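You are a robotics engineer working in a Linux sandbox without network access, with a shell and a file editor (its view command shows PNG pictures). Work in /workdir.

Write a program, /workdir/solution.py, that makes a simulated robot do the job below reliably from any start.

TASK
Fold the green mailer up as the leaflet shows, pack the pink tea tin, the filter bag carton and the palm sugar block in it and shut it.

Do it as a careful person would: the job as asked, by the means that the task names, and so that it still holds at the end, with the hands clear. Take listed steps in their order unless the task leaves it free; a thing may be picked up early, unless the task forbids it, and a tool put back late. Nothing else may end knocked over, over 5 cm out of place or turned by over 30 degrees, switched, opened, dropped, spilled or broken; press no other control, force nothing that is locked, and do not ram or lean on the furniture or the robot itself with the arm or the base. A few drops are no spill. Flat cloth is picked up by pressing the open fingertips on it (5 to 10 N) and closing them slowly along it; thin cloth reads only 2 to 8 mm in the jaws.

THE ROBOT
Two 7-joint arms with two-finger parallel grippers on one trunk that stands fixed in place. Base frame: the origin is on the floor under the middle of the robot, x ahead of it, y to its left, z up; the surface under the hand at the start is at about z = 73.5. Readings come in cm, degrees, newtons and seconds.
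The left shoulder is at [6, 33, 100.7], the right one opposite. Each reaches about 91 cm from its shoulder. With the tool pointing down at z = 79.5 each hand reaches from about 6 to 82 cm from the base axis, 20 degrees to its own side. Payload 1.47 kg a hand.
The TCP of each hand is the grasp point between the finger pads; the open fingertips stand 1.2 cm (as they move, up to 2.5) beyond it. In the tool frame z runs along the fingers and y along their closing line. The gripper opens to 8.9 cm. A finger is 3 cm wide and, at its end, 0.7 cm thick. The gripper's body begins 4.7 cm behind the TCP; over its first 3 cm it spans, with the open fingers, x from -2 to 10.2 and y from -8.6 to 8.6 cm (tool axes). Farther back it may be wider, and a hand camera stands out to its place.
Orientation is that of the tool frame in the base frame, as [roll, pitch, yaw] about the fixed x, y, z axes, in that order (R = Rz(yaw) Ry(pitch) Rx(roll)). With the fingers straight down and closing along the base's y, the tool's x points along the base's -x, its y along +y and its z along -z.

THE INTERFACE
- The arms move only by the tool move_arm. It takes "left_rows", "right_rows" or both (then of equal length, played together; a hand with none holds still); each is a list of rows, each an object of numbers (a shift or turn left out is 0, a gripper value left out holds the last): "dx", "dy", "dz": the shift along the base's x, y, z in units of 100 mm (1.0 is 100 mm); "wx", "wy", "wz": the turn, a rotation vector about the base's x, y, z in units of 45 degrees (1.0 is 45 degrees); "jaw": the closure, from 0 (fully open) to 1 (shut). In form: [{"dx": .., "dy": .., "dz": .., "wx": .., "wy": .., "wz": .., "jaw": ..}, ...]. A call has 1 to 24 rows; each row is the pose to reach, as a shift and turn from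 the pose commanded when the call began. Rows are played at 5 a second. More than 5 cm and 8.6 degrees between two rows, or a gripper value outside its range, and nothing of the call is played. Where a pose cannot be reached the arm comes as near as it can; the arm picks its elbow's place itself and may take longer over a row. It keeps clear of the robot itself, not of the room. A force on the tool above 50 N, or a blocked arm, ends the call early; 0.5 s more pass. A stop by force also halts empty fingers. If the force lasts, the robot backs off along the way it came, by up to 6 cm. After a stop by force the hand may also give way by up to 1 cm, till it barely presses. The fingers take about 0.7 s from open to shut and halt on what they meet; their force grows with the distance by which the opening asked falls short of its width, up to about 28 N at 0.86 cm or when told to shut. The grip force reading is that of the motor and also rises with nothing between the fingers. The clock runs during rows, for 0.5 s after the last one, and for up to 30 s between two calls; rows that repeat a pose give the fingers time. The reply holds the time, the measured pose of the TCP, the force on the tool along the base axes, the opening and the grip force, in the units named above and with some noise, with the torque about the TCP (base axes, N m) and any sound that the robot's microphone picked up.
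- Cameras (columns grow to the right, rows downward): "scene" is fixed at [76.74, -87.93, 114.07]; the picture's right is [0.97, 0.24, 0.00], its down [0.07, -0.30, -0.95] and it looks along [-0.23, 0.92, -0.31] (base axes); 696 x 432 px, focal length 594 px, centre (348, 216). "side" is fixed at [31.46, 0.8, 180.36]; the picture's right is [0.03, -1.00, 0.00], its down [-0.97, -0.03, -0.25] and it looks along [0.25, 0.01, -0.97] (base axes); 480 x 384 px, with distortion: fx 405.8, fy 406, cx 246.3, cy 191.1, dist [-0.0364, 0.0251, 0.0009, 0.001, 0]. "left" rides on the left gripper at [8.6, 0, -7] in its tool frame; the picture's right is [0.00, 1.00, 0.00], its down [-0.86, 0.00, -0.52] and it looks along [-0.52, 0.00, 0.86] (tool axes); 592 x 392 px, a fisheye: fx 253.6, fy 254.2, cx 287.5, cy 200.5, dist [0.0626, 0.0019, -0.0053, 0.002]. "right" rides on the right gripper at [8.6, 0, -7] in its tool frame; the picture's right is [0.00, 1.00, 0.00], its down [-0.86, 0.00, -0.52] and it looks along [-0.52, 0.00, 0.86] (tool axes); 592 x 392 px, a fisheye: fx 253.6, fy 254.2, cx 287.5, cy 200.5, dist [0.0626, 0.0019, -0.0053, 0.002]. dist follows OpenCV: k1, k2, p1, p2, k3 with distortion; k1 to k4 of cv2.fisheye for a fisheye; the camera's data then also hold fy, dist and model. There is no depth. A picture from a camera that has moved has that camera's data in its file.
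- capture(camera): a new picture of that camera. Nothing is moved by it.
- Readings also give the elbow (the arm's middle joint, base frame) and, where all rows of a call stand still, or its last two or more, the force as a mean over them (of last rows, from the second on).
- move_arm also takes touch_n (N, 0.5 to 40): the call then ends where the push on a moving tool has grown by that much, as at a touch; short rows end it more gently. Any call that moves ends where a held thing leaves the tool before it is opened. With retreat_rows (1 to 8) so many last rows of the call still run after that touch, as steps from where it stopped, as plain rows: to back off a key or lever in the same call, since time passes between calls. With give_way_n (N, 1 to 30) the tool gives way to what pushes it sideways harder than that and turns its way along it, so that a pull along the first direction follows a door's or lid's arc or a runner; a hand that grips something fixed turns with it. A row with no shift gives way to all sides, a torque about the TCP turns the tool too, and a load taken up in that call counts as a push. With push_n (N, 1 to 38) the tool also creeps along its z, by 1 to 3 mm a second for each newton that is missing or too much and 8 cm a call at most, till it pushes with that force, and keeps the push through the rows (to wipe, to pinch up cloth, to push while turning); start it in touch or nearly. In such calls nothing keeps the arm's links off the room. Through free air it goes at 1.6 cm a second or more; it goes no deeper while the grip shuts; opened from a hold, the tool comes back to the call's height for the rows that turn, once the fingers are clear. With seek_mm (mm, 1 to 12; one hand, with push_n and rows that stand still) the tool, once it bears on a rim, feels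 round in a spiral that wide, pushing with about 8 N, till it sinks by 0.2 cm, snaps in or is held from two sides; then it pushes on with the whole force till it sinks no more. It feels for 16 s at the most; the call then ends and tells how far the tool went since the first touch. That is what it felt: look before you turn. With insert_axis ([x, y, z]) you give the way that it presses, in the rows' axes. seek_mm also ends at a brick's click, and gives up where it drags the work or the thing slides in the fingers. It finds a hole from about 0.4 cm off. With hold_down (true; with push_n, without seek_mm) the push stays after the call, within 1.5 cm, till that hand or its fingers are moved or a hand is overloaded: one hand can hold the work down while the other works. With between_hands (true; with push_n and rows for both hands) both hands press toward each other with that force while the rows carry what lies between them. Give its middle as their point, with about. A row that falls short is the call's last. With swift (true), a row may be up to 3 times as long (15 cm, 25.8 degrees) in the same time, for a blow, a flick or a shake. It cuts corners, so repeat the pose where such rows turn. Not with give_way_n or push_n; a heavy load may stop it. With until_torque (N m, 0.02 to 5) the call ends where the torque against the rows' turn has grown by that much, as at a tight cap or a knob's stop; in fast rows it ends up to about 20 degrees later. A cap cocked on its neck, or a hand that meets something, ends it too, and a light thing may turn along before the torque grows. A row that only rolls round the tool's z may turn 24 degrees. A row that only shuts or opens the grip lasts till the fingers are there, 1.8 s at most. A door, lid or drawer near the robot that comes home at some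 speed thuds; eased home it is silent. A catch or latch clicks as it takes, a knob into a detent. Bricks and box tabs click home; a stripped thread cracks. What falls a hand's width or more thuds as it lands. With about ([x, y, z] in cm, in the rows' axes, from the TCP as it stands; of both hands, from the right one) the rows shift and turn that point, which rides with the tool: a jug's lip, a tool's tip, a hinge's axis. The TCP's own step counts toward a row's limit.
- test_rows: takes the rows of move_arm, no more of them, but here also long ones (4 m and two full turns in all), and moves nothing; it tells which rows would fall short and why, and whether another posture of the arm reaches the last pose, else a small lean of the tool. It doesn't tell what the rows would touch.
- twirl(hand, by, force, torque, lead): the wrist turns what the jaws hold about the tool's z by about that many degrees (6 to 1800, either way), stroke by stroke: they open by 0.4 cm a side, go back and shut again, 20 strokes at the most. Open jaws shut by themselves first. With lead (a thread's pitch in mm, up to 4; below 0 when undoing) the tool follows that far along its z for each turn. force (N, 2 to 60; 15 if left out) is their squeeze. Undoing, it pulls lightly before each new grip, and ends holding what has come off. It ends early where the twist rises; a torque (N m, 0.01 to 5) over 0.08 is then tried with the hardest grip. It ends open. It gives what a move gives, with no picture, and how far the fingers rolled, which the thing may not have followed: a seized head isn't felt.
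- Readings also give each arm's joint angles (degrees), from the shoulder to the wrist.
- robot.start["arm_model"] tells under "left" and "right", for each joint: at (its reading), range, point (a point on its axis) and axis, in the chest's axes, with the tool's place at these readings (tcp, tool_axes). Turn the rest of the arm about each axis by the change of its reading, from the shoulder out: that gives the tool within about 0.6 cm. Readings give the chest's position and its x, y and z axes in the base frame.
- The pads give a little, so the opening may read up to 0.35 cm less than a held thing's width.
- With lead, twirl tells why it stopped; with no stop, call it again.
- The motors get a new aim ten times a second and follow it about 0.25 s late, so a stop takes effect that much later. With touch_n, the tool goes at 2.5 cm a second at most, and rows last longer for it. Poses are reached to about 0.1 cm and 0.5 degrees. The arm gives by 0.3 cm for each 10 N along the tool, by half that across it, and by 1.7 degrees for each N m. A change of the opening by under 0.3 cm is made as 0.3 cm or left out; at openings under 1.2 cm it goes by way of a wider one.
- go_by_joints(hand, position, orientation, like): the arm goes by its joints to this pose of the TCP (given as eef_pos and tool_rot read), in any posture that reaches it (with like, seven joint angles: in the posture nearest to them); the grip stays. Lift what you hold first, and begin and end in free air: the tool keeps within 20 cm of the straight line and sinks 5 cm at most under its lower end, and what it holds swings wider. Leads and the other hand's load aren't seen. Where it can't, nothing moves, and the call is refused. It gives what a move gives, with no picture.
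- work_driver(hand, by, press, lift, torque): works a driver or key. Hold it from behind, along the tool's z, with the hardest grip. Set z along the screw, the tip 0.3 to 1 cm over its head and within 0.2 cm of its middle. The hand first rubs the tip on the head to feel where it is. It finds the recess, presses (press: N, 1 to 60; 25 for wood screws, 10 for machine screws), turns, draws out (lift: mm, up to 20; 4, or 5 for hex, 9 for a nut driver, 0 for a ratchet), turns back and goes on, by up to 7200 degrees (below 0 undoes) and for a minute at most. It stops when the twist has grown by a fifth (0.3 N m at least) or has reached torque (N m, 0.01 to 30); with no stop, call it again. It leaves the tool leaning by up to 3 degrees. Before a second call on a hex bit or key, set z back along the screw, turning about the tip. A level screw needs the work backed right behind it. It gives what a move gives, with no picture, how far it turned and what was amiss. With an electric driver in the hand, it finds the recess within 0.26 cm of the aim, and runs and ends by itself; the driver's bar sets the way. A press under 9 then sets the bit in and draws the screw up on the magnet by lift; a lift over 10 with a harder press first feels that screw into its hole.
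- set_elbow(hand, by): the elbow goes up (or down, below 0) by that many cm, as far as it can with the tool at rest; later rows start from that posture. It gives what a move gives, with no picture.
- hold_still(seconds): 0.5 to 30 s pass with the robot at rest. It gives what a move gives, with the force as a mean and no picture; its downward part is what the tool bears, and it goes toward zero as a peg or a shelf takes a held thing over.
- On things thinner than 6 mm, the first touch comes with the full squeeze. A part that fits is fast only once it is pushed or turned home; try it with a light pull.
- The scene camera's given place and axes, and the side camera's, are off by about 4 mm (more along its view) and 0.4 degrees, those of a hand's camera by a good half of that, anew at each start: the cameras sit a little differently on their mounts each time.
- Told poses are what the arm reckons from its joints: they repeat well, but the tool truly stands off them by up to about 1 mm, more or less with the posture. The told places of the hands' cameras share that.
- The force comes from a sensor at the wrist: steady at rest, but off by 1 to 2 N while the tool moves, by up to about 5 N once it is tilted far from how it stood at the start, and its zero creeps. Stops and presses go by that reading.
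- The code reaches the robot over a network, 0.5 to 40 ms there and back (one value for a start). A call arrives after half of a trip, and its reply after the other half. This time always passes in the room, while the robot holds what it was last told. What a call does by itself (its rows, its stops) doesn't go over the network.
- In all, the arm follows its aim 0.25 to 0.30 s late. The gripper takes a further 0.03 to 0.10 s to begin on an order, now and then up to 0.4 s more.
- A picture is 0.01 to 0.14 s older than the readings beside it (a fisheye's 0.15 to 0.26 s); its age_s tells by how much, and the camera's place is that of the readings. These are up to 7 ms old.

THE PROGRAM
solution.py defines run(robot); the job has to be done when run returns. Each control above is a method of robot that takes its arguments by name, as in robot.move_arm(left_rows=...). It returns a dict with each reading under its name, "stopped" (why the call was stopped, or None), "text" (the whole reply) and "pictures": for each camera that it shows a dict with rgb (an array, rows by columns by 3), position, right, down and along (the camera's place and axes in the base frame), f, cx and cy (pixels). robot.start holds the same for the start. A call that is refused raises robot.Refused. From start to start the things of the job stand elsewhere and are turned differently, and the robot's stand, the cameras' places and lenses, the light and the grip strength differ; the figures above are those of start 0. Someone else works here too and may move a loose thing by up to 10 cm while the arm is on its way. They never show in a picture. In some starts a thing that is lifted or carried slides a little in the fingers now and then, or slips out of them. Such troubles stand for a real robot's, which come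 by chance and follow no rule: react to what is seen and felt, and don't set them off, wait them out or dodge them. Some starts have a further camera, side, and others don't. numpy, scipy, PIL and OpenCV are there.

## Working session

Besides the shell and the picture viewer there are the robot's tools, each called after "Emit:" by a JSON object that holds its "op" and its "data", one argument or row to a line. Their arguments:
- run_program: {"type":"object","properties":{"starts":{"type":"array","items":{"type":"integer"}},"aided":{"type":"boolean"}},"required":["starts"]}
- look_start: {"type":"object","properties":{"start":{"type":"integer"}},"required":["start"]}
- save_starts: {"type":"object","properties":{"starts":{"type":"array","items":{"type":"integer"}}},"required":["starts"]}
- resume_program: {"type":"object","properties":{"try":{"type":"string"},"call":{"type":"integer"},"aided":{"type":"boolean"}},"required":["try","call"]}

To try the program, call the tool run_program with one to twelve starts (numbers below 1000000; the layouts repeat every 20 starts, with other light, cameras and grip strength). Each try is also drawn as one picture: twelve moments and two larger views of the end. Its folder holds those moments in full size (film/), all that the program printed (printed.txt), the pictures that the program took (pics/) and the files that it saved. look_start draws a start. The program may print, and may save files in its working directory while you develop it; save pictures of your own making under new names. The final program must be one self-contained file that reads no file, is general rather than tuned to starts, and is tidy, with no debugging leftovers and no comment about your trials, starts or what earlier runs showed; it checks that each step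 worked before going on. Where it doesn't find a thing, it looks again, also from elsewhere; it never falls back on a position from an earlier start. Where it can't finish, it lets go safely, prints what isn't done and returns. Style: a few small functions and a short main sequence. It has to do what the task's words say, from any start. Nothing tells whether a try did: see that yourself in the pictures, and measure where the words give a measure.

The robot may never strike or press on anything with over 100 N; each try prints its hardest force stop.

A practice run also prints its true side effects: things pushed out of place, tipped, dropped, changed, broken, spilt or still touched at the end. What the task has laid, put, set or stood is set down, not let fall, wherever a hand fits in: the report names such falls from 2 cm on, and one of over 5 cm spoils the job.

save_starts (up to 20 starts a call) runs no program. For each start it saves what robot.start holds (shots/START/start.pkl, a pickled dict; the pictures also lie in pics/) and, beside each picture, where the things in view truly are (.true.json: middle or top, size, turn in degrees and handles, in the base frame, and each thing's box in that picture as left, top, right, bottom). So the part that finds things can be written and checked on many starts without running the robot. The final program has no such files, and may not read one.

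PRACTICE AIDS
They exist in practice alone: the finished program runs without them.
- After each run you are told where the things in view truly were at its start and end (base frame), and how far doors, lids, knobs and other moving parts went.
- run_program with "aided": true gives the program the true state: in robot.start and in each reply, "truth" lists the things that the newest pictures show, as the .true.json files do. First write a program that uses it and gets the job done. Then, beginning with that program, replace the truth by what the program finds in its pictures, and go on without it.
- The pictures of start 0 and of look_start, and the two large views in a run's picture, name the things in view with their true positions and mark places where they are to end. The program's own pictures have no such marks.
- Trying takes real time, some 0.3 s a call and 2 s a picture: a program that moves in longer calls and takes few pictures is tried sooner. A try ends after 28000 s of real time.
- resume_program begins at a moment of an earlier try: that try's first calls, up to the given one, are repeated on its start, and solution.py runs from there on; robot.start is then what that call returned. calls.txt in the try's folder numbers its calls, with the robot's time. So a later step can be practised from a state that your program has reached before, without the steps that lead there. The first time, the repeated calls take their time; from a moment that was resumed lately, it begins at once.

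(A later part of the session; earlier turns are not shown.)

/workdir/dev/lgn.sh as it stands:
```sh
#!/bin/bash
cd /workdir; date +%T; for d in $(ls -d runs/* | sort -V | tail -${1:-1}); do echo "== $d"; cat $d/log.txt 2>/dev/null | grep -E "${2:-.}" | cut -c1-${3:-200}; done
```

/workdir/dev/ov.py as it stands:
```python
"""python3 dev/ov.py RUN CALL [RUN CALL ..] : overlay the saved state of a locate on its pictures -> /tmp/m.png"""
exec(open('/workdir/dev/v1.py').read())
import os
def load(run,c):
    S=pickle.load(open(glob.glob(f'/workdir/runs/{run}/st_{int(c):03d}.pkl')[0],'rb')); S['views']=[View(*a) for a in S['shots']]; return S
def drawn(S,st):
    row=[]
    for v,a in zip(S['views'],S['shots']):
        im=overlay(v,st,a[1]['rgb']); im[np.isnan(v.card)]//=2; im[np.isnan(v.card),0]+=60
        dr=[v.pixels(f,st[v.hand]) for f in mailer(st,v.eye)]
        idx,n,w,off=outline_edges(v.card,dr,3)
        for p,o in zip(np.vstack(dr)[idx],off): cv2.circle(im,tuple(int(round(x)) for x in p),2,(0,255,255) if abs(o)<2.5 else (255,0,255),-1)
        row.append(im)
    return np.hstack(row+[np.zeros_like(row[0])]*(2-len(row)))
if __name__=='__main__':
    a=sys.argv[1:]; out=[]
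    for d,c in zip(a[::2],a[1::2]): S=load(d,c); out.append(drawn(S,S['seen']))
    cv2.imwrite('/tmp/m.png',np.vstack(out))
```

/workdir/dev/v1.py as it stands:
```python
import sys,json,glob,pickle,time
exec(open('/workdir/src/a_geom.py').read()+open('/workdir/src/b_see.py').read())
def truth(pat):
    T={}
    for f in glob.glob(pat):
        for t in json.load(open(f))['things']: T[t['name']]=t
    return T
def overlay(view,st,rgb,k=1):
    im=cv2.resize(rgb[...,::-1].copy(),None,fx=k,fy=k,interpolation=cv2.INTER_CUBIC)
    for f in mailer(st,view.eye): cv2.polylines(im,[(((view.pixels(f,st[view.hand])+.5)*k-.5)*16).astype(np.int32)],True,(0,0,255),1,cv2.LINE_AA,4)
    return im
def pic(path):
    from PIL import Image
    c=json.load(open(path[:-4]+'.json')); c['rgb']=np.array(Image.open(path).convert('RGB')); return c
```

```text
truly, at the start (base frame, cm): green mailer middle [40.8, 27.4, 73.6], turned -155.0 degrees; pink tea tin middle [64.4, -21.6, 75.4], turned 57.0 degrees; green mailer inside top [40.9, 27.0, 73.8], turned -155.0 degrees; filter bag carton middle [57.3, -16.1, 75.3], turned 48.0 degrees; palm sugar block middle [50.2, -10.7, 75.3], turned 56.0 degrees; green mailer back wall middle [44.6, 19.1, 73.6], turned to -0.0 degrees (shut 90.0, open 0.0); green mailer right outer wall middle [29.4, 22.1, 73.6], turned to -0.0 degrees (shut 90.0, open 0.0); green mailer front wall middle [37.0, 35.6, 73.6], turned to 0.0 degrees (shut 90.0, open 0.0); green mailer right back ear middle [34.0, 14.4, 73.6], turned to 0.0 degrees (shut 90.0, open 0.0); green mailer right front ear middle [26.5, 30.6, 73.6], turned to -0.0 degrees (shut 90.0, open 0.0); green mailer right wall top middle [26.3, 20.7, 73.6], turned to -0.0 degrees (shut 90.0, open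 0.0); green mailer left outer wall middle [52.1, 32.6, 73.6], turned to -0.0 degrees (shut 90.0, open 0.0); green mailer right lid wing middle [38.8, 6.6, 73.6], turned to 0.0 degrees (shut 90.0, open 0.0); green mailer left back ear middle [55.1, 24.1, 73.6], turned to 0.0 degrees (shut 90.0, open 0.0); green mailer right inner wall middle [23.1, 19.2, 73.6], turned to -0.0 degrees (shut 90.0, open 0.0); green mailer lid middle [48.3, 11.1, 73.6], turned to -0.0 degrees (shut 90.0, open 0.0)
truly, at the end (base frame, cm): green mailer middle [48.9, 17.7, 73.6], turned -90.0 degrees; pink tea tin middle [52.0, 16.7, 74.8], turned 91.0 degrees; green mailer inside top [49.3, 17.7, 73.8], turned -90.0 degrees; filter bag carton middle [46.8, 16.3, 74.7], turned 90.0 degrees; palm sugar block middle [49.1, 22.8, 74.7], turned 1.0 degrees; green mailer right wall top middle [48.9, 8.6, 79.9], turned to 92.6 degrees (shut 90.0, open 0.0); green mailer left wall top middle [48.9, 26.7, 79.9], turned to 92.8 degrees (shut 90.0, open 0.0); green mailer right lid wing middle [49.0, 9.4, 77.4], turned to 89.0 degrees (shut 90.0, open 0.0); green mailer left lid wing middle [49.0, 25.9, 77.4], turned to 89.6 degrees (shut 90.0, open 0.0); green mailer right outer wall middle [48.9, 8.3, 76.8], turned to 89.6 degrees (shut 90.0, open 0.0); green mailer right front ear middle [45.6, 8.6, 76.7], turned to 89.5 degrees (shut 90.0, open 0.0); green mailer left outer wall middle [48.9, 27.0, 76.8], turned to 89.6 degrees (shut 90.0, open 0.0); green mailer left front ear middle [45.6, 26.7, 76.7], turned to 89.5 degrees (shut 90.0, open 0.0); green mailer right inner wall middle [48.9, 9.0, 76.8], turned to 86.8 degrees (shut 90.0, open 0.0); green mailer left inner wall middle [48.9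, 26.3, 76.8], turned to 86.6 degrees (shut 90.0, open 0.0); green mailer lid middle [49.0, 17.7, 79.8], turned to 91.1 degrees (shut 90.0, open 0.0)
truly, parts that move: green mailer back wall turns from 90 (shut) to 0 (open) degrees: -0 at the start, -0.3 to 152.3 on the way, 90.7 at the end; green mailer right outer wall turns from 90 (shut) to 0 (open) degrees: -0 at the start, -0 to 90.4 on the way, 89.6 at the end; green mailer front wall turns from 90 (shut) to 0 (open) degrees: 0 at the start, 0 to 150 on the way, 89.6 at the end; green mailer right back ear turns from 90 (shut) to 0 (open) degrees: 0 at the start, -43.8 to 160.7 on the way, 89.5 at the end; green mailer right front ear turns from 90 (shut) to 0 (open) degrees: -0 at the start, -40.4 to 149.1 on the way, 89.5 at the end; green mailer right wall top turns from 90 (shut) to 0 (open) degrees: -0 at the start, -0 to 98.3 on the way, 92.6 at the end; green mailer left outer wall turns from 90 (shut) to 0 (open) degrees: -0 at the start, -0.3 to 90.4 on the way, 89.6 at the end; green mailer right lid wing turns from 90 (shut) to 0 (open) degrees: 0 at the start, -1.8 to 147.2 on the way, 89 at the end

start 96: the program ran to its end; ended at 733 s after 443 calls; force stops 0; side effects: none; picture: runs/088_start96/film.png
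truly, at the start (base frame, cm): green mailer middle [50.2, 12.3, 73.6], turned 1.0 degrees; pink tea tin middle [57.5, -29.0, 75.4], turned 13.0 degrees; green mailer inside top [50.2, 12.7, 73.8], turned 1.0 degrees; filter bag carton middle [56.1, -20.1, 75.3], turned 4.0 degrees; palm sugar block middle [54.7, -11.2, 75.3], turned 12.0 degrees; green mailer left back ear middle [38.4, 21.0, 73.6], turned to 0.0 degrees (shut 90.0, open 0.0); green mailer left outer wall middle [37.7, 12.0, 73.6], turned to -0.0 degrees (shut 90.0, open 0.0); green mailer back wall middle [50.0, 21.4, 73.6], turned to -0.0 degrees (shut 90.0, open 0.0); green mailer left wall top middle [34.2, 11.9, 73.6], turned to -0.0 degrees (shut 90.0, open 0.0); green mailer left inner wall middle [30.8, 11.9, 73.6], turned to -0.0 degrees (shut 90.0, open 0.0); green mailer left lid wing middle [39.3, 30.1, 73.6], turned to 0.0 degrees (shut 90.0, open 0.0); green mailer left front ear middle [38.8, 3.1, 73.6], turned to -0.0 degrees (shut 90.0, open 0.0); green mailer lid middle [49.8, 30.3, 73.6], turned to -0.0 degrees (shut 90.0, open 0.0); green mailer front wall middle [50.4, 3.3, 73.6], turned to 0.0 degrees (shut 90.0, open 0.0); green mailer right back ear middle [61.6, 21.5, 73.6], turned to 0.0 degrees (shut 90.0, open 0.0); green mailer right outer wall middle [62.7, 12.6, 73.6], turned to -0.0 degrees (shut 90.0, open 0.0)
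truly, at the end (base frame, cm): green mailer middle [49.2, 17.4, 73.6], turned -89.0 degrees; pink tea tin middle [52.3, 16.6, 74.8], turned 92.0 degrees; green mailer inside top [49.6, 17.4, 73.8], turned -89.0 degrees; filter bag carton middle [47.0, 16.1, 74.7], turned 91.0 degrees; palm sugar block middle [49.4, 22.9, 74.7], turned -178.0 degrees; green mailer right wall top middle [49.4, 8.4, 80.0], turned to 87.8 degrees (shut 90.0, open 0.0); green mailer left wall top middle [49.0, 26.5, 79.9], turned to 92.7 degrees (shut 90.0, open 0.0); green mailer right lid wing middle [49.4, 9.2, 77.4], turned to 89.5 degrees (shut 90.0, open 0.0); green mailer left lid wing middle [49.1, 25.6, 77.4], turned to 91.2 degrees (shut 90.0, open 0.0); green mailer right front ear middle [46.1, 8.4, 76.7], turned to 89.5 degrees (shut 90.0, open 0.0); green mailer right outer wall middle [49.4, 8.1, 76.8], turned to 89.6 degrees (shut 90.0, open 0.0); green mailer left outer wall middle [49.0, 26.8, 76.8], turned to 89.6 degrees (shut 90.0, open 0.0); green mailer left front ear middle [45.7, 26.4, 76.7], turned to 89.5 degrees (shut 90.0, open 0.0); green mailer right inner wall middle [49.4, 8.8, 76.9], turned to 91.5 degrees (shut 90.0, open 0.0); green mailer left inner wall middle [49.1, 26.1, 76.8], turned to 86.7 degrees (shut 90.0, open 0.0); green mailer lid middle [49.2, 17.4, 79.7], turned to 91.2 degrees (shut 90.0, open 0.0)
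truly, parts that move: green mailer left back ear turns from 90 (shut) to 0 (open) degrees: 0 at the start, -45.9 to 153.7 on the way, 89.5 at the end; green mailer left outer wall turns from 90 (shut) to 0 (open) degrees: -0 at the start, -0.4 to 90.4 on the way, 89.6 at the end; green mailer back wall turns from 90 (shut) to 0 (open) degrees: -0 at the start, -0 to 152.9 on the way, 91.1 at the end; green mailer left wall top turns from 90 (shut) to 0 (open) degrees: -0 at the start, -0.5 to 94.8 on the way, 92.7 at the end; green mailer left inner wall turns from 90 (shut) to 0 (open) degrees: -0 at the start, -0.1 to 109.7 on the way, 86.7 at the end; green mailer left lid wing turns from 90 (shut) to 0 (open) degrees: 0 at the start, 0 to 156.3 on the way, 91.2 at the end; green mailer left front ear turns from 90 (shut) to 0 (open) degrees: -0 at the start, -36.7 to 150.8 on the way, 89.5 at the end; green mailer lid turns from 90 (shut) to 0 (open) degrees: -0 at the start, -26.2 to 91.2 on the way, 91.2 at the end

start 97: the program ran to its end; ended at 789 s after 467 calls; force stops 0; side effects: none; picture: runs/088_start97/film.png
truly, at the start (base frame, cm): green mailer middle [57.2, 8.1, 73.6], turned -132.0 degrees; pink tea tin middle [52.8, -23.8, 75.4], turned -101.0 degrees; green mailer inside top [57.5, 7.8, 73.8], turned -132.0 degrees; filter bag carton middle [61.5, -26.1, 75.3], turned -110.0 degrees; palm sugar block middle [70.2, -28.5, 75.3], turned -102.0 degrees; green mailer right front ear middle [42.8, 5.5, 73.6], turned to -0.0 degrees (shut 90.0, open 0.0); green mailer front wall middle [50.5, 14.1, 73.6], turned to 0.0 degrees (shut 90.0, open 0.0); green mailer right outer wall middle [48.8, -1.2, 73.6],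 turned to -0.0 degrees (shut 90.0, open 0.0); green mailer right wall top middle [46.5, -3.8, 73.6], turned to 0.0 degrees (shut 90.0, open 0.0); green mailer right inner wall middle [44.2, -6.3, 73.6], turned to 0.0 degrees (shut 90.0, open 0.0); green mailer right back ear middle [56.0, -6.5, 73.6], turned to 0.0 degrees (shut 90.0, open 0.0); green mailer left front ear middle [58.4, 22.7, 73.6], turned to -0.0 degrees (shut 90.0, open 0.0); green mailer back wall middle [63.9, 2.0, 73.6], turned to -0.0 degrees (shut 90.0, open 0.0); green mailer left outer wall middle [65.6, 17.4, 73.6], turned to -0.0 degrees (shut 90.0, open 0.0); green mailer left wall top middle [67.9, 19.9, 73.6], turned to 0.0 degrees (shut 90.0, open 0.0); green mailer left back ear middle [71.6, 10.7, 73.6], turned to 0.0 degrees (shut 90.0, open 0.0)
truly, at the end (base frame, cm): green mailer middle [49.6, 15.3, 73.6], turned -90.0 degrees; pink tea tin middle [52.7, 13.9, 74.8], turned 89.0 degrees; green mailer inside top [50.0, 15.3, 73.8], turned -90.0 degrees; filter bag carton middle [47.6, 13.7, 74.7], turned 91.0 degrees; palm sugar block middle [50.1, 21.0, 74.7], turned -1.0 degrees; green mailer right wall top middle [49.6, 6.2, 79.9], turned to 93.6 degrees (shut 90.0, open 0.0); green mailer left wall top middle [49.6, 24.3, 79.9], turned to 92.2 degrees (shut 90.0, open 0.0); green mailer right lid wing middle [49.7, 7.0, 77.4], turned to 89.0 degrees (shut 90.0, open 0.0); green mailer left lid wing middle [49.7, 23.5, 77.4], turned to 89.9 degrees (shut 90.0, open 0.0); green mailer right front ear middle [46.3, 6.3, 76.7], turned to 89.5 degrees (shut 90.0, open 0.0); green mailer left outer wall middle [49.6, 24.6, 76.8], turned to 89.6 degrees (shut 90.0, open 0.0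); green mailer right outer wall middle [49.6, 5.9, 76.8], turned to 89.6 degrees (shut 90.0, open 0.0); green mailer left front ear middle [46.3, 24.3, 76.7], turned to 89.5 degrees (shut 90.0, open 0.0); green mailer right inner wall middle [49.6, 6.6, 76.8], turned to 85.8 degrees (shut 90.0, open 0.0); green mailer left inner wall middle [49.6, 23.9, 76.8], turned to 87.2 degrees (shut 90.0, open 0.0); green mailer lid middle [49.7, 15.3, 79.8], turned to 90.7 degrees (shut 90.0, open 0.0)
truly, parts that move: green mailer right front ear turns from 90 (shut) to 0 (open) degrees: -0 at the start, -42.3 to 150.4 on the way, 89.5 at the end; green mailer front wall turns from 90 (shut) to 0 (open) degrees: 0 at the start, -0.1 to 150.5 on the way, 89.2 at the end; green mailer right outer wall turns from 90 (shut) to 0 (open) degrees: -0 at the start, -0 to 90.4 on the way, 89.6 at the end; green mailer right wall top turns from 90 (shut) to 0 (open) degrees: 0 at the start, -0.1 to 98 on the way, 93.6 at the end; green mailer right inner wall turns from 90 (shut) to 0 (open) degrees: 0 at the start, -0.1 to 100.8 on the way, 85.8 at the end; green mailer right back ear turns from 90 (shut) to 0 (open) degrees: 0 at the start, -37 to 160.4 on the way, 89.5 at the end; green mailer left front ear turns from 90 (shut) to 0 (open) degrees: -0 at the start, -42.3 to 153.3 on the way, 89.5 at the end; green mailer back wall turns from 90 (shut) to 0 (open) degrees: -0 at the start, -0.1 to 150.6 on the way, 91.2 at the end

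start 98: the program ran to its end; ended at 788 s after 469 calls; force stops 0; side effects: none; picture: runs/088_start98/film.png
truly, at the start (base frame, cm): green mailer middle [56.0, 22.9, 73.6], turned -58.0 degrees; pink tea tin middle [58.8, -12.5, 75.4], turned 141.0 degrees; green mailer inside top [56.4, 23.1, 73.8], turned -58.0 degrees; filter bag carton middle [52.7, -19.2, 75.3], turned 132.0 degrees; palm sugar block middle [46.7, -25.8, 75.3], turned 140.0 degrees; order board middle [52.7, -19.2, 73.9], turned 137.0 degrees; green mailer front wall middle [48.4, 18.1, 73.6], turned to 0.0 degrees (shut 90.0, open 0.0); green mailer left front ear middle [42.3, 28.1, 73.6], turned to -0.0 degrees (shut 90.0, open 0.0); green mailer right front ear middle [54.6, 8.3, 73.6], turned to -0.0 degrees (shut 90.0, open 0.0); green mailer left outer wall middle [49.4, 33.5, 73.6], turned to -0.0 degrees (shut 90.0, open 0.0); green mailer right outer wall middle [62.6, 12.3, 73.6], turned to -0.0 degrees (shut 90.0, open 0.0); green mailer back wall middle [63.7, 27.7, 73.6], turned to -0.0 degrees (shut 90.0, open 0.0); green mailer left wall top middle [47.6, 36.5, 73.6], turned to 0.0 degrees (shut 90.0, open 0.0); green mailer right wall top middle [64.4, 9.3, 73.6], turned to 0.0 degrees (shut 90.0, open 0.0); green mailer left back ear middle [57.5, 37.5, 73.6], turned to 0.0 degrees (shut 90.0, open 0.0); green mailer left inner wall middle [45.8, 39.4, 73.6], turned to 0.0 degrees (shut 90.0, open 0.0)
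truly, at the end (base frame, cm): green mailer middle [49.6, 17.5, 73.6], turned -88.0 degrees; pink tea tin middle [52.6, 16.3, 74.8], turned -90.0 degrees; filter bag carton middle [47.5, 15.9, 74.7], turned -87.0 degrees; palm sugar block middle [49.8, 23.0, 74.7], turned -177.0 degrees; green mailer right wall top middle [50.0, 8.5, 79.9], turned to 90.7 degrees (shut 90.0, open 0.0); green mailer left wall top middle [49.2, 26.5, 79.9], turned to 92.5 degrees (shut 90.0, open 0.0); green mailer right lid wing middle [50.0, 9.2, 77.4], turned to 89.0 degrees (shut 90.0, open 0.0); green mailer left lid wing middle [49.3, 25.6, 77.4], turned to 90.3 degrees (shut 90.0, open 0.0); green mailer right front ear middle [46.7, 8.3, 76.7], turned to 89.5 degrees (shut 90.0, open 0.0); green mailer right outer wall middle [50.0, 8.1, 76.8], turned to 89.6 degrees (shut 90.0, open 0.0); green mailer left front ear middle [45.9, 26.3, 76.7], turned to 89.5 degrees (shut 90.0, open 0.0); green mailer left outer wall middle [49.2, 26.8, 76.8], turned to 89.6 degrees (shut 90.0, open 0.0); green mailer right inner wall middle [49.9, 8.8, 76.8], turned to 88.7 degrees (shut 90.0, open 0.0); green mailer left inner wall middle [49.2, 26.1, 76.8], turned to 86.8 degrees (shut 90.0, open 0.0); green mailer lid middle [49.6, 17.5, 79.8], turned to 90.5 degrees (shut 90.0, open 0.0); green mailer right back ear middle [53.2, 8.6, 76.6], turned to 89.5 degrees (shut 90.0, open 0.0)
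truly, parts that move: green mailer front wall turns from 90 (shut) to 0 (open) degrees: 0 at the start, 0 to 150.7 on the way, 89.2 at the end; green mailer left front ear turns from 90 (shut) to 0 (open) degrees: -0 at the start, -43.4 to 150.6 on the way, 89.5 at the end; green mailer right front ear turns from 90 (shut) to 0 (open) degrees: -0 at the start, -43.4 to 149.3 on the way, 89.5 at the end; green mailer left outer wall turns from 90 (shut) to 0 (open) degrees: -0 at the start, -0 to 90.4 on the way, 89.6 at the end; green mailer right outer wall turns from 90 (shut) to 0 (open) degrees: -0 at the start, -0 to 90.4 on the way, 89.6 at the end; green mailer back wall turns from 90 (shut) to 0 (open) degrees: -0 at the start, -0 to 152.2 on the way, 91.1 at the end; green mailer left wall top turns from 90 (shut) to 0 (open) degrees: 0 at the start, -0.5 to 97.4 on the way, 92.5 at the end; green mailer right wall top turns from 90 (shut) to 0 (open) degrees: 0 at the start, 0 to 97.9 on the way, 90.7 at the end
```

```bash
cd /workdir && dev/lgn.sh 12 "TROUBLE|CRASH|False|  ! |   f |Not done|END|drag|push " 170 | grep -v "heard: click"
```

```text
21:24:43
== runs/088_start69
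   push -2.9,0.0 > -5.5,0.0 | pa[-3.0,0.4 1 z0.3-2.1] box[50.3, 14.8],-90.0
   drag 1.2,0.1 > 1.2,3.1 0 | pa[-5.5,0.5 0 z0.3-2.1] pi[1.1,0.4 0 z0.3-2.3] box[50.3, 14.8],-90.0
   drag 1.6,-2.6 > 1.6,-2.2 0 | pa[-5.7,0.6 -1 z0.3-2.1] pi[1.0,3.2 1 z0.3-2.3] fi[1.4,-2.3 0 z0.3-2.1] box[50.5, 14.8],-90.0
   END lid=90.9 LFE=89.5 LW=89.6 LO=89.6 LT=90.5 LI=88.9 RFE=89.5 RW=89.7 RO=89.6 RT=86.7 RI=92.7
== runs/088_start80
   push -2.8,-0.0 > -5.5,-0.0 | pa[-2.9,0.2 1 z0.3-2.1] box[48.1, 15.1],-90.0
   drag -5.1,0.2 > -5.5,0.2 0 | pa[-5.2,0.3 0 z0.3-2.1] box[48.1, 15.1],-90.0
   drag 1.5,-0.1 > 1.5,3.1 0 | pa[-5.6,0.3 0 z0.3-2.1] pi[1.4,0.2 0 z0.3-2.3] box[48.2, 15.3],-90.0
   drag -5.8,0.0 > -5.2,0.0 2 | pa[-5.8,0.3 -2 z0.3-2.1] pi[1.4,3.2 1 z0.3-2.3] fi[1.6,-2.2 1 z0.3-2.1] box[48.4, 15.4],-90.0
   END lid=91.0 LFE=89.5 LBE=89.5 LW=89.0 LO=89.6 LT=92.7 LI=86.7 RFE=89.5 RW=89.0 RO=89.6 RT=92.4 RI=86.9
== runs/088_start84
   TROUBLE 66 stopped in row 18 (left hand): the force on the tool passed its limit at 50 N (the readings are < raise_front:731
   push -2.9,0.0 > -5.5,0.0 | pa[-2.9,0.4 1 z0.3-2.1] box[47.8, 17.0],-90.0
   drag 1.2,0.0 > 1.2,3.1 -1 | pa[-5.3,0.4 0 z0.3-2.1] pi[1.2,0.3 1 z0.3-2.3] box[48.0, 17.0],-89.0
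   END lid=91.2 LFE=89.5 LW=89.0 LO=89.6 LT=93.1 LI=86.3 RFE=89.5 RW=89.4 RO=89.6 RT=89.8 RI=89.6
== runs/088_start86
   push -2.9,-0.1 > -5.5,-0.1 | pa[-2.9,0.3 1 z0.3-2.1] box[50.5, 14.8],-90.0
   drag 1.4,-0.1 > 1.4,3.1 0 | pa[-5.6,0.3 0 z0.3-2.1] pi[1.4,0.3 0 z0.3-2.3] box[50.7, 14.9],-90.0
   drag 1.4,2.7 > 1.4,3.1 2 | pa[-5.6,0.4 -1 z0.3-2.1] pi[1.4,3.2 -2 z0.3-2.3] box[50.9, 14.9],-89.0
   ! 290 move_arm stopped in row 1 (right hand): the held thing left the tool; the commanded pose is now the measured one
   TROUBLE 293 the filter bag carton has slipped from the fingers < put:1038 pack:1112
   drag -5.8,0.2 > -5.2,0.2 2 | pa[-5.8,0.4 -2 z0.3-2.1] pi[1.3,3.3 -1 z0.3-2.3] fi[1.4,-2.2 0 z0.3-2.1] box[51.2, 14.8],-88.0
   END lid=90.2 LFE=89.5 LW=90.1 LO=89.6 LT=90.2 LI=89.1 RFE=89.5 RW=89.1 RO=89.6 RT=88.5 RI=90.8
== runs/088_start90
   push -3.1,0.0 > -5.5,0.0 | pa[-3.1,0.4 1 z0.3-2.1] box[47.9, 16.9],-90.0
   drag -5.1,0.1 > -5.5,0.1 1 | pa[-5.2,0.3 0 z0.3-2.1] box[48.0, 16.9],-90.0
   drag 1.3,-0.2 > 1.3,3.1 1 | pa[-5.6,0.5 0 z0.3-2.1] pi[1.3,0.3 -1 z0.3-2.3] box[48.2, 17.1],-89.0
   drag 1.0,2.5 > 1.0,3.1 -3 | pa[-5.6,0.5 -1 z0.3-2.1] pi[1.1,3.0 3 z0.3-2.3] box[48.5, 17.1],-88.0
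   drag 1.0,2.7 > 1.0,3.1 -2 | pa[-5.6,0.4 0 z0.3-2.1] pi[1.1,3.1 3 z0.3-2.3] box[48.7, 17.2],-89.0
   drag 1.0,2.7 > 1.0,3.1 -1 | pa[-5.6,0.4 0 z0.3-2.1] pi[1.1,3.2 2 z0.3-2.3] box[49.0, 17.2],-88.0
   drag -5.8,0.3 > -5.2,0.3 2 | pa[-5.8,0.4 -2 z0.3-2.1] pi[1.1,3.1 1 z0.3-2.3] fi[1.3,-2.2 0 z0.3-2.1] box[49.3, 17.1],-87.0
   END lid=90.4 LFE=89.5 LW=91.1 LO=89.6 LT=80.7 LI=98.5 RFE=89.5 RW=89.1 RO=89.6 RT=90.1 RI=89.3
== runs/088_start91
   push -3.1,0.1 > -5.5,0.1 | pa[-3.0,0.4 1 z0.3-2.1] box[50.4, 14.8],-90.0
   drag -5.1,0.1 > -5.5,0.1 1 | pa[-5.2,0.4 0 z0.3-2.1] box[50.5, 14.7],-90.0
   drag 1.3,0.0 > 1.3,3.1 0 | pa[-5.6,0.4 -1 z0.3-2.1] pi[1.3,0.3 0 z0.3-2.3] box[50.7, 14.9],-89.0
   drag 1.1,2.7 > 1.1,3.1 -2 | pa[-5.6,0.4 0 z0.3-2.1] pi[1.1,3.1 2 z0.3-2.3] box[50.9, 14.9],-89.0
   drag -5.9,0.3 > -5.2,0.3 3 | pa[-5.9,0.3 -2 z0.3-2.1] pi[1.1,3.1 1 z0.3-2.3] fi[1.4,-2.2 1 z0.3-2.1] box[51.1, 14.9],-89.0
   END lid=90.9 LFE=89.5 LW=89.0 LO=89.6 LT=92.7 LI=86.6 RFE=89.5 RW=89.0 RO=89.6 RT=88.7 RI=90.7
== runs/088_start93
   push -2.6,0.2 > -5.5,0.2 | pa[-2.9,0.4 1 z0.3-2.1] box[48.2, 15.3],-90.0
   drag 1.3,0.0 > 1.3,3.1 -1 | pa[-5.7,0.4 0 z0.3-2.1] pi[1.2,0.2 1 z0.3-2.3] box[48.4, 15.3],-90.0
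   drag 1.4,2.7 > 1.4,3.1 2 | pa[-5.7,0.4 0 z0.3-2.1] pi[1.4,3.0 -2 z0.3-2.3] box[48.6, 15.3],-89.0
   drag -5.9,0.1 > -5.2,0.1 1 | pa[-5.8,0.4 -1 z0.3-2.1] pi[1.4,3.2 -1 z0.3-2.3] fi[1.4,-2.2 0 z0.3-2.1] box[48.8, 15.3],-88.0
   END lid=91.1 LFE=89.5 LW=89.5 LO=89.6 LT=92.2 LI=87.2 RFE=89.5 RW=90.5 RO=89.6 RT=92.7 RI=86.6
== runs/088_start94
   TROUBLE 189 the palm sugar block lay too close to something < fetch:1103 pack:1112
   push -3.1,0.1 > -5.5,0.1 | pa[-3.1,0.5 1 z0.3-2.1] box[47.7, 15.0],-91.0
   drag 1.1,-0.1 > 1.1,3.1 1 | pa[-5.7,0.5 0 z0.3-2.1] pi[1.1,0.3 -1 z0.3-2.3] box[47.8, 15.0],-91.0
   drag 1.5,2.2 > 1.5,3.1 10 | pa[-5.7,0.5 0 z0.3-2.1] pi[1.5,2.7 -9 z0.3-2.3] box[47.9, 15.0],-91.0
   drag 1.8,2.0 > 1.8,3.1 6 | pa[-5.7,0.4 0 z0.3-2.1] pi[1.7,2.8 -5 z0.3-2.3] box[48.1, 15.0],-91.0
   drag 1.9,2.1 > 1.9,3.1 5 | pa[-5.7,0.5 0 z0.3-2.1] pi[1.7,3.0 -5 z0.3-2.3] box[48.2, 15.0],-90.0
   drag -5.9,0.2 > -5.2,0.2 2 | pa[-5.9,0.4 -2 z0.3-2.1] pi[1.7,3.0 -4 z0.3-2.3] fi[1.2,-2.3 1 z0.3-2.1] box[48.5, 15.0],-90.0
   drag 1.3,-2.8 > 1.3,-2.2 0 | pa[-5.2,0.4 -1 z0.3-2.1] pi[1.7,3.0 -4 z0.3-2.3] fi[1.2,-2.3 1 z0.3-2.1] box[48.5, 15.0],-90.0
   drag 1.4,-2.7 > 1.4,-2.2 0 | pa[-5.2,0.4 -1 z0.3-2.1] pi[1.7,3.0 -4 z0.3-2.3] fi[1.3,-2.3 1 z0.3-2.1] box[48.6, 15.1],-90.0
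   drag 1.4,-2.6 > 1.4,-2.2 0 | pa[-5.2,0.5 -1 z0.3-2.1] pi[1.7,3.1 -3 z0.3-2.3] fi[1.3,-2.2 1 z0.3-2.1] box[48.6, 15.1],-90.0
   drag 1.5,-2.7 > 1.5,-2.2 1 | pa[-5.2,0.4 -1 z0.3-2.1] pi[1.7,3.0 -3 z0.3-2.3] fi[1.3,-2.1 1 z0.3-2.1] box[48.7, 15.1],-90.0
   END lid=90.2 LFE=89.5 LBE=89.5 LW=90.4 LO=89.6 LT=92.4 LI=86.9 RFE=89.5 RW=89.1 RO=89.6 RT=90.3 RI=89.1
== runs/088_start95
   TROUBLE 108 the back panel does not stay up < check_fold:711 raise_back:768
   TROUBLE 273 the palm sugar block lay too close to something < fetch:1103 pack:1112
   push -2.9,0.1 > -5.5,0.1 | pa[-2.9,0.4 1 z0.3-2.1] box[48.0, 17.2],-90.0
   drag -4.6,-0.2 > -5.5,-0.2 0 | pa[-5.2,0.6 -1 z0.3-2.1] box[48.1, 17.2],-89.0
   drag -4.8,-0.4 > -5.5,-0.4 1 | pa[-5.4,0.3 0 z0.3-2.1] box[48.2, 17.5],-89.0
   drag 1.2,0.2 > 1.2,3.1 0 | pa[-6.3,0.5 0 z0.3-2.1] pi[1.2,0.5 0 z0.3-2.3] box[48.2, 17.5],-89.0
   drag -5.7,-0.1 > -5.2,-0.1 1 | pa[-6.3,0.4 0 z0.3-2.1] pi[1.0,3.2 1 z0.3-2.3] fi[1.4,-2.0 1 z0.3-2.1] box[48.5, 17.5],-89.0
   drag -6.2,0.3 > -5.2,0.3 1 | pa[-6.2,0.5 0 z0.3-2.1] pi[1.0,3.2 1 z0.3-2.3] fi[1.4,-2.0 1 z0.3-2.1] box[48.5, 17.5],-89.0
   drag -6.0,0.4 > -5.2,0.4 0 | pa[-6.0,0.5 0 z0.3-2.1] pi[1.0,3.1 1 z0.3-2.3] fi[1.4,-2.1 1 z0.3-2.1] box[48.6, 17.5],-89.0
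   drag -5.7,0.3 > -5.2,0.3 1 | pa[-5.7,0.5 0 z0.3-2.1] pi[1.0,3.2 1 z0.3-2.3] fi[1.5,-2.0 1 z0.3-2.1] box[48.6, 17.6],-89.0
   END lid=91.1 LFE=89.5 LW=89.6 LO=89.6 LT=92.8 LI=86.6 RFE=89.5 RW=89.0 RO=89.6 RT=92.6 RI=86.8
== runs/088_start96
   push -2.6,-0.3 > -5.5,-0.3 | pa[-2.9,0.5 0 z0.3-2.1] box[47.8, 17.2],-90.0
   drag -4.8,-0.2 > -5.5,-0.2 0 | pa[-5.3,0.5 0 z0.3-2.1] box[47.8, 17.2],-90.0
   drag 1.1,-0.0 > 1.1,3.1 0 | pa[-6.1,0.5 0 z0.3-2.1] pi[1.2,0.4 0 z0.3-2.3] box[48.0, 17.3],-89.0
   drag 1.0,2.7 > 1.0,3.1 0 | pa[-6.1,0.4 1 z0.3-2.1] pi[1.1,3.2 1 z0.3-2.3] box[48.3, 17.3],-89.0
   drag 1.1,2.7 > 1.1,3.1 0 | pa[-6.2,0.4 0 z0.3-2.1] pi[1.1,3.2 0 z0.3-2.3] box[48.5, 17.2],-88.0
   drag -6.2,0.1 > -5.2,0.1 0 | pa[-6.2,0.4 1 z0.3-2.1] pi[1.0,3.3 0 z0.3-2.3] fi[1.2,-2.1 0 z0.3-2.1] box[48.7, 17.2],-88.0
   drag -5.9,0.1 > -5.2,0.1 -1 | pa[-5.9,0.4 1 z0.3-2.1] pi[1.0,3.3 0 z0.3-2.3] fi[1.2,-2.1 0 z0.3-2.1] box[48.7, 17.2],-88.0
   drag 1.4,-2.7 > 1.4,-2.2 1 | pa[-5.5,0.4 1 z0.3-2.1] pi[1.0,3.3 0 z0.3-2.3] fi[1.2,-2.1 0 z0.3-2.1] box[48.7, 17.2],-88.0
   drag 1.4,-2.6 > 1.4,-2.2 0 | pa[-5.4,0.4 1 z0.3-2.1] pi[1.0,3.3 0 z0.3-2.3] fi[1.3,-2.1 0 z0.3-2.1] box[48.8, 17.3],-88.0
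   END lid=91.2 LFE=89.5 LW=91.2 LO=89.6 LT=92.7 LI=86.7 RFE=89.5 RW=89.5 RO=89.6 RT=87.8 RI=91.5
== runs/088_start97
   push -2.6,-0.1 > -5.5,-0.1 | pa[-3.0,0.5 1 z0.3-2.1] box[48.2, 15.0],-91.0
   drag -5.1,0.2 > -5.5,0.2 0 | pa[-5.2,0.5 0 z0.3-2.1] box[48.2, 15.0],-91.0
   drag 1.3,0.1 > 1.3,3.1 1 | pa[-5.5,0.5 0 z0.3-2.1] pi[1.3,0.4 -1 z0.3-2.3] box[48.3, 15.1],-91.0
   drag 1.4,2.2 > 1.4,3.1 4 | pa[-5.5,0.4 1 z0.3-2.1] pi[1.3,3.0 -3 z0.3-2.3] box[48.5, 15.1],-91.0
   drag 1.4,2.2 > 1.4,3.1 3 | pa[-5.5,0.5 0 z0.3-2.1] pi[1.4,3.1 -3 z0.3-2.3] box[48.6, 15.1],-90.0
   drag 1.4,2.8 > 1.4,3.1 3 | pa[-5.5,0.5 1 z0.3-2.1] pi[1.3,3.1 -2 z0.3-2.3] box[48.9, 15.1],-90.0
   drag 1.6,-2.6 > 1.6,-2.2 0 | pa[-5.7,0.6 -1 z0.3-2.1] pi[1.4,3.2 -2 z0.3-2.3] fi[1.5,-2.0 1 z0.3-2.1] box[49.0, 15.1],-89.0
   drag 1.6,-2.6 > 1.6,-2.2 0 | pa[-5.7,0.5 -1 z0.3-2.1] pi[1.5,3.1 -2 z0.3-2.3] fi[1.5,-2.0 1 z0.3-2.1] box[49.2, 15.2],-89.0
   END lid=90.7 LFE=89.5 LW=89.9 LO=89.6 LT=92.2 LI=87.2 RFE=89.5 RW=89.0 RO=89.6 RT=93.6 RI=85.8
== runs/088_start98
   push -3.0,0.2 > -5.5,0.2 | pa[-3.0,0.5 1 z0.3-2.1] box[47.9, 17.1],-90.0
   drag -5.1,0.3 > -5.5,0.3 2 | pa[-5.1,0.5 -1 z0.3-2.1] box[48.2, 17.1],-89.0
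   drag -5.0,0.1 > -5.5,0.1 2 | pa[-5.1,0.5 -1 z0.3-2.1] box[48.4, 17.3],-89.0
   drag -4.9,-0.3 > -5.5,-0.3 1 | pa[-5.4,0.4 0 z0.3-2.1] box[48.4, 17.4],-89.0
   drag 1.3,-0.2 > 1.3,3.1 0 | pa[-6.2,0.4 0 z0.3-2.1] pi[1.3,0.3 0 z0.3-2.3] box[48.4, 17.4],-89.0
   drag 1.3,2.6 > 1.3,3.1 3 | pa[-6.3,0.4 0 z0.3-2.1] pi[1.2,3.1 -3 z0.3-2.3] box[48.7, 17.3],-88.0
   drag 1.3,2.9 > 1.3,3.1 2 | pa[-6.2,0.4 0 z0.3-2.1] pi[1.3,3.1 -2 z0.3-2.3] box[48.9, 17.3],-87.0
   drag -5.7,-0.1 > -5.2,-0.1 0 | pa[-6.3,0.4 0 z0.3-2.1] pi[1.3,3.0 -2 z0.3-2.3] fi[1.3,-2.2 0 z0.3-2.1] box[49.2, 17.3],-86.0
   drag -6.2,0.4 > -5.2,0.4 0 | pa[-6.3,0.5 0 z0.3-2.1] pi[1.3,3.0 -2 z0.3-2.3] fi[1.3,-2.2 0 z0.3-2.1] box[49.2, 17.3],-86.0
   drag -5.8,0.2 > -5.2,0.2 -1 | pa[-5.8,0.5 0 z0.3-2.1] pi[1.4,3.1 -2 z0.3-2.3] fi[1.5,-2.1 0 z0.3-2.1] box[49.2, 17.4],-86.0
   drag -5.6,0.3 > -5.2,0.3 0 | pa[-5.7,0.5 0 z0.3-2.1] pi[1.4,3.1 -2 z0.3-2.3] fi[1.5,-2.1 0 z0.3-2.1] box[49.2, 17.4],-86.0
   END lid=90.5 LFE=89.5 LW=90.3 LO=89.6 LT=92.5 LI=86.8 RFE=89.5 RBE=89.5 RW=89.0 RO=89.6 RT=90.7 RI=88.7
```

```bash
cd /workdir && export OMP_NUM_THREADS=1; for d in runs/088_*; do echo $d $(grep "heard" $d/log.txt | sed 's/.*! //; s/move_arm heard://' | tr '\n' '|') $(grep END $d/log.txt | grep -o "[LR]T=[0-9.]*"); done; grep -h "look_in_box" runs/088_start9[478]/log.txt | grep -v TROUB | cut -c1-120 | head -20; python3 dev/ov.py 088_start97 $(grep "look_in_box" runs/088_start97/log.txt | sed -n 5p | grep -o '^#[0-9]*' | tr -d '#')
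```

```text
runs/088_start69 166 click, click|201 click, click| LT=90.5 RT=86.7
runs/088_start80 160 click, click|194 click, click| LT=92.7 RT=92.4
runs/088_start84 176 click, click|210 click, click| LT=93.1 RT=89.8
runs/088_start86 134 click, click|168 click, click| LT=90.2 RT=88.5
runs/088_start90 173 click, click|208 click, click| LT=80.7 RT=90.1
runs/088_start91 187 click, click|223 click, click| LT=92.7 RT=88.7
runs/088_start93 159 click, click|193 click, click| LT=92.2 RT=92.7
runs/088_start94 120 click, click|155 click, click| LT=92.4 RT=90.3
runs/088_start95 194 click, click|226 click, click| LT=92.8 RT=92.6
runs/088_start96 132 click, click|166 click, click| LT=92.7 RT=87.8
runs/088_start97 175 click, click|209 click, click| LT=92.2 RT=93.6
runs/088_start98 150 click, click|182 click, click| LT=92.5 RT=90.7
#230 401s look_in_box [47.8,15.0,-90.6] q0.89 err[-0.04,0.15 0.4]
#238 413s look_in_box [47.9,15.0,-90.7] q0.93 err[0.01,0.23 0.3]
#270 458s look_in_box [47.9,15.2,-90.6] q0.91 err[-0.15,0.08 0.4]
#278 473s look_in_box [48.0,15.0,-90.5] q0.91 err[-0.05,0.14 0.5]
#286 486s look_in_box [48.2,15.0,-90.0] q0.91 err[-0.03,0.14 1.0]
#294 498s look_in_box [48.4,15.1,-89.7] q0.91 err[-0.06,0.17 0.3]
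#330 554s look_in_box [48.6,15.2,-89.3] q0.90 err[-0.18,0.06 0.7]
#339 560s look_in_box [48.6,15.2,-89.2] q0.90 err[-0.16,0.05 0.8]
#347 575s look_in_box [48.5,15.2,-89.3] q0.90 err[-0.18,0.01 0.7]
#351 578s look_in_box [48.5,15.2,-89.3] q0.90 err[-0.21,-0.01 0.7]
#354 579s look_in_box [48.5,15.2,-89.3] q0.89 err[-0.17,0.02 0.7]
#362 593s look_in_box [48.6,15.2,-89.5] q0.92 err[-0.12,-0.00 0.5]
#370 607s look_in_box [48.7,15.2,-89.3] q0.93 err[-0.13,0.08 0.7]
#378 619s look_in_box [48.9,15.2,-89.3] q0.88 err[-0.10,0.17 0.7]
#245 454s look_in_box [48.4,15.0,-90.8] q0.92 err[0.03,0.23 0.2]
#253 465s look_in_box [48.4,14.9,-90.8] q0.93 err[0.05,0.24 0.2]
#261 479s look_in_box [48.5,15.1,-90.7] q0.93 err[0.01,0.20 0.3]
#293 524s look_in_box [48.6,15.1,-90.7] q0.92 err[-0.04,0.28 0.3]
#301 539s look_in_box [48.7,15.0,-90.2] q0.92 err[0.08,0.16 0.8]
#309 553s look_in_box [48.9,15.0,-89.7] q0.92 err[0.07,0.28 0.3]
```

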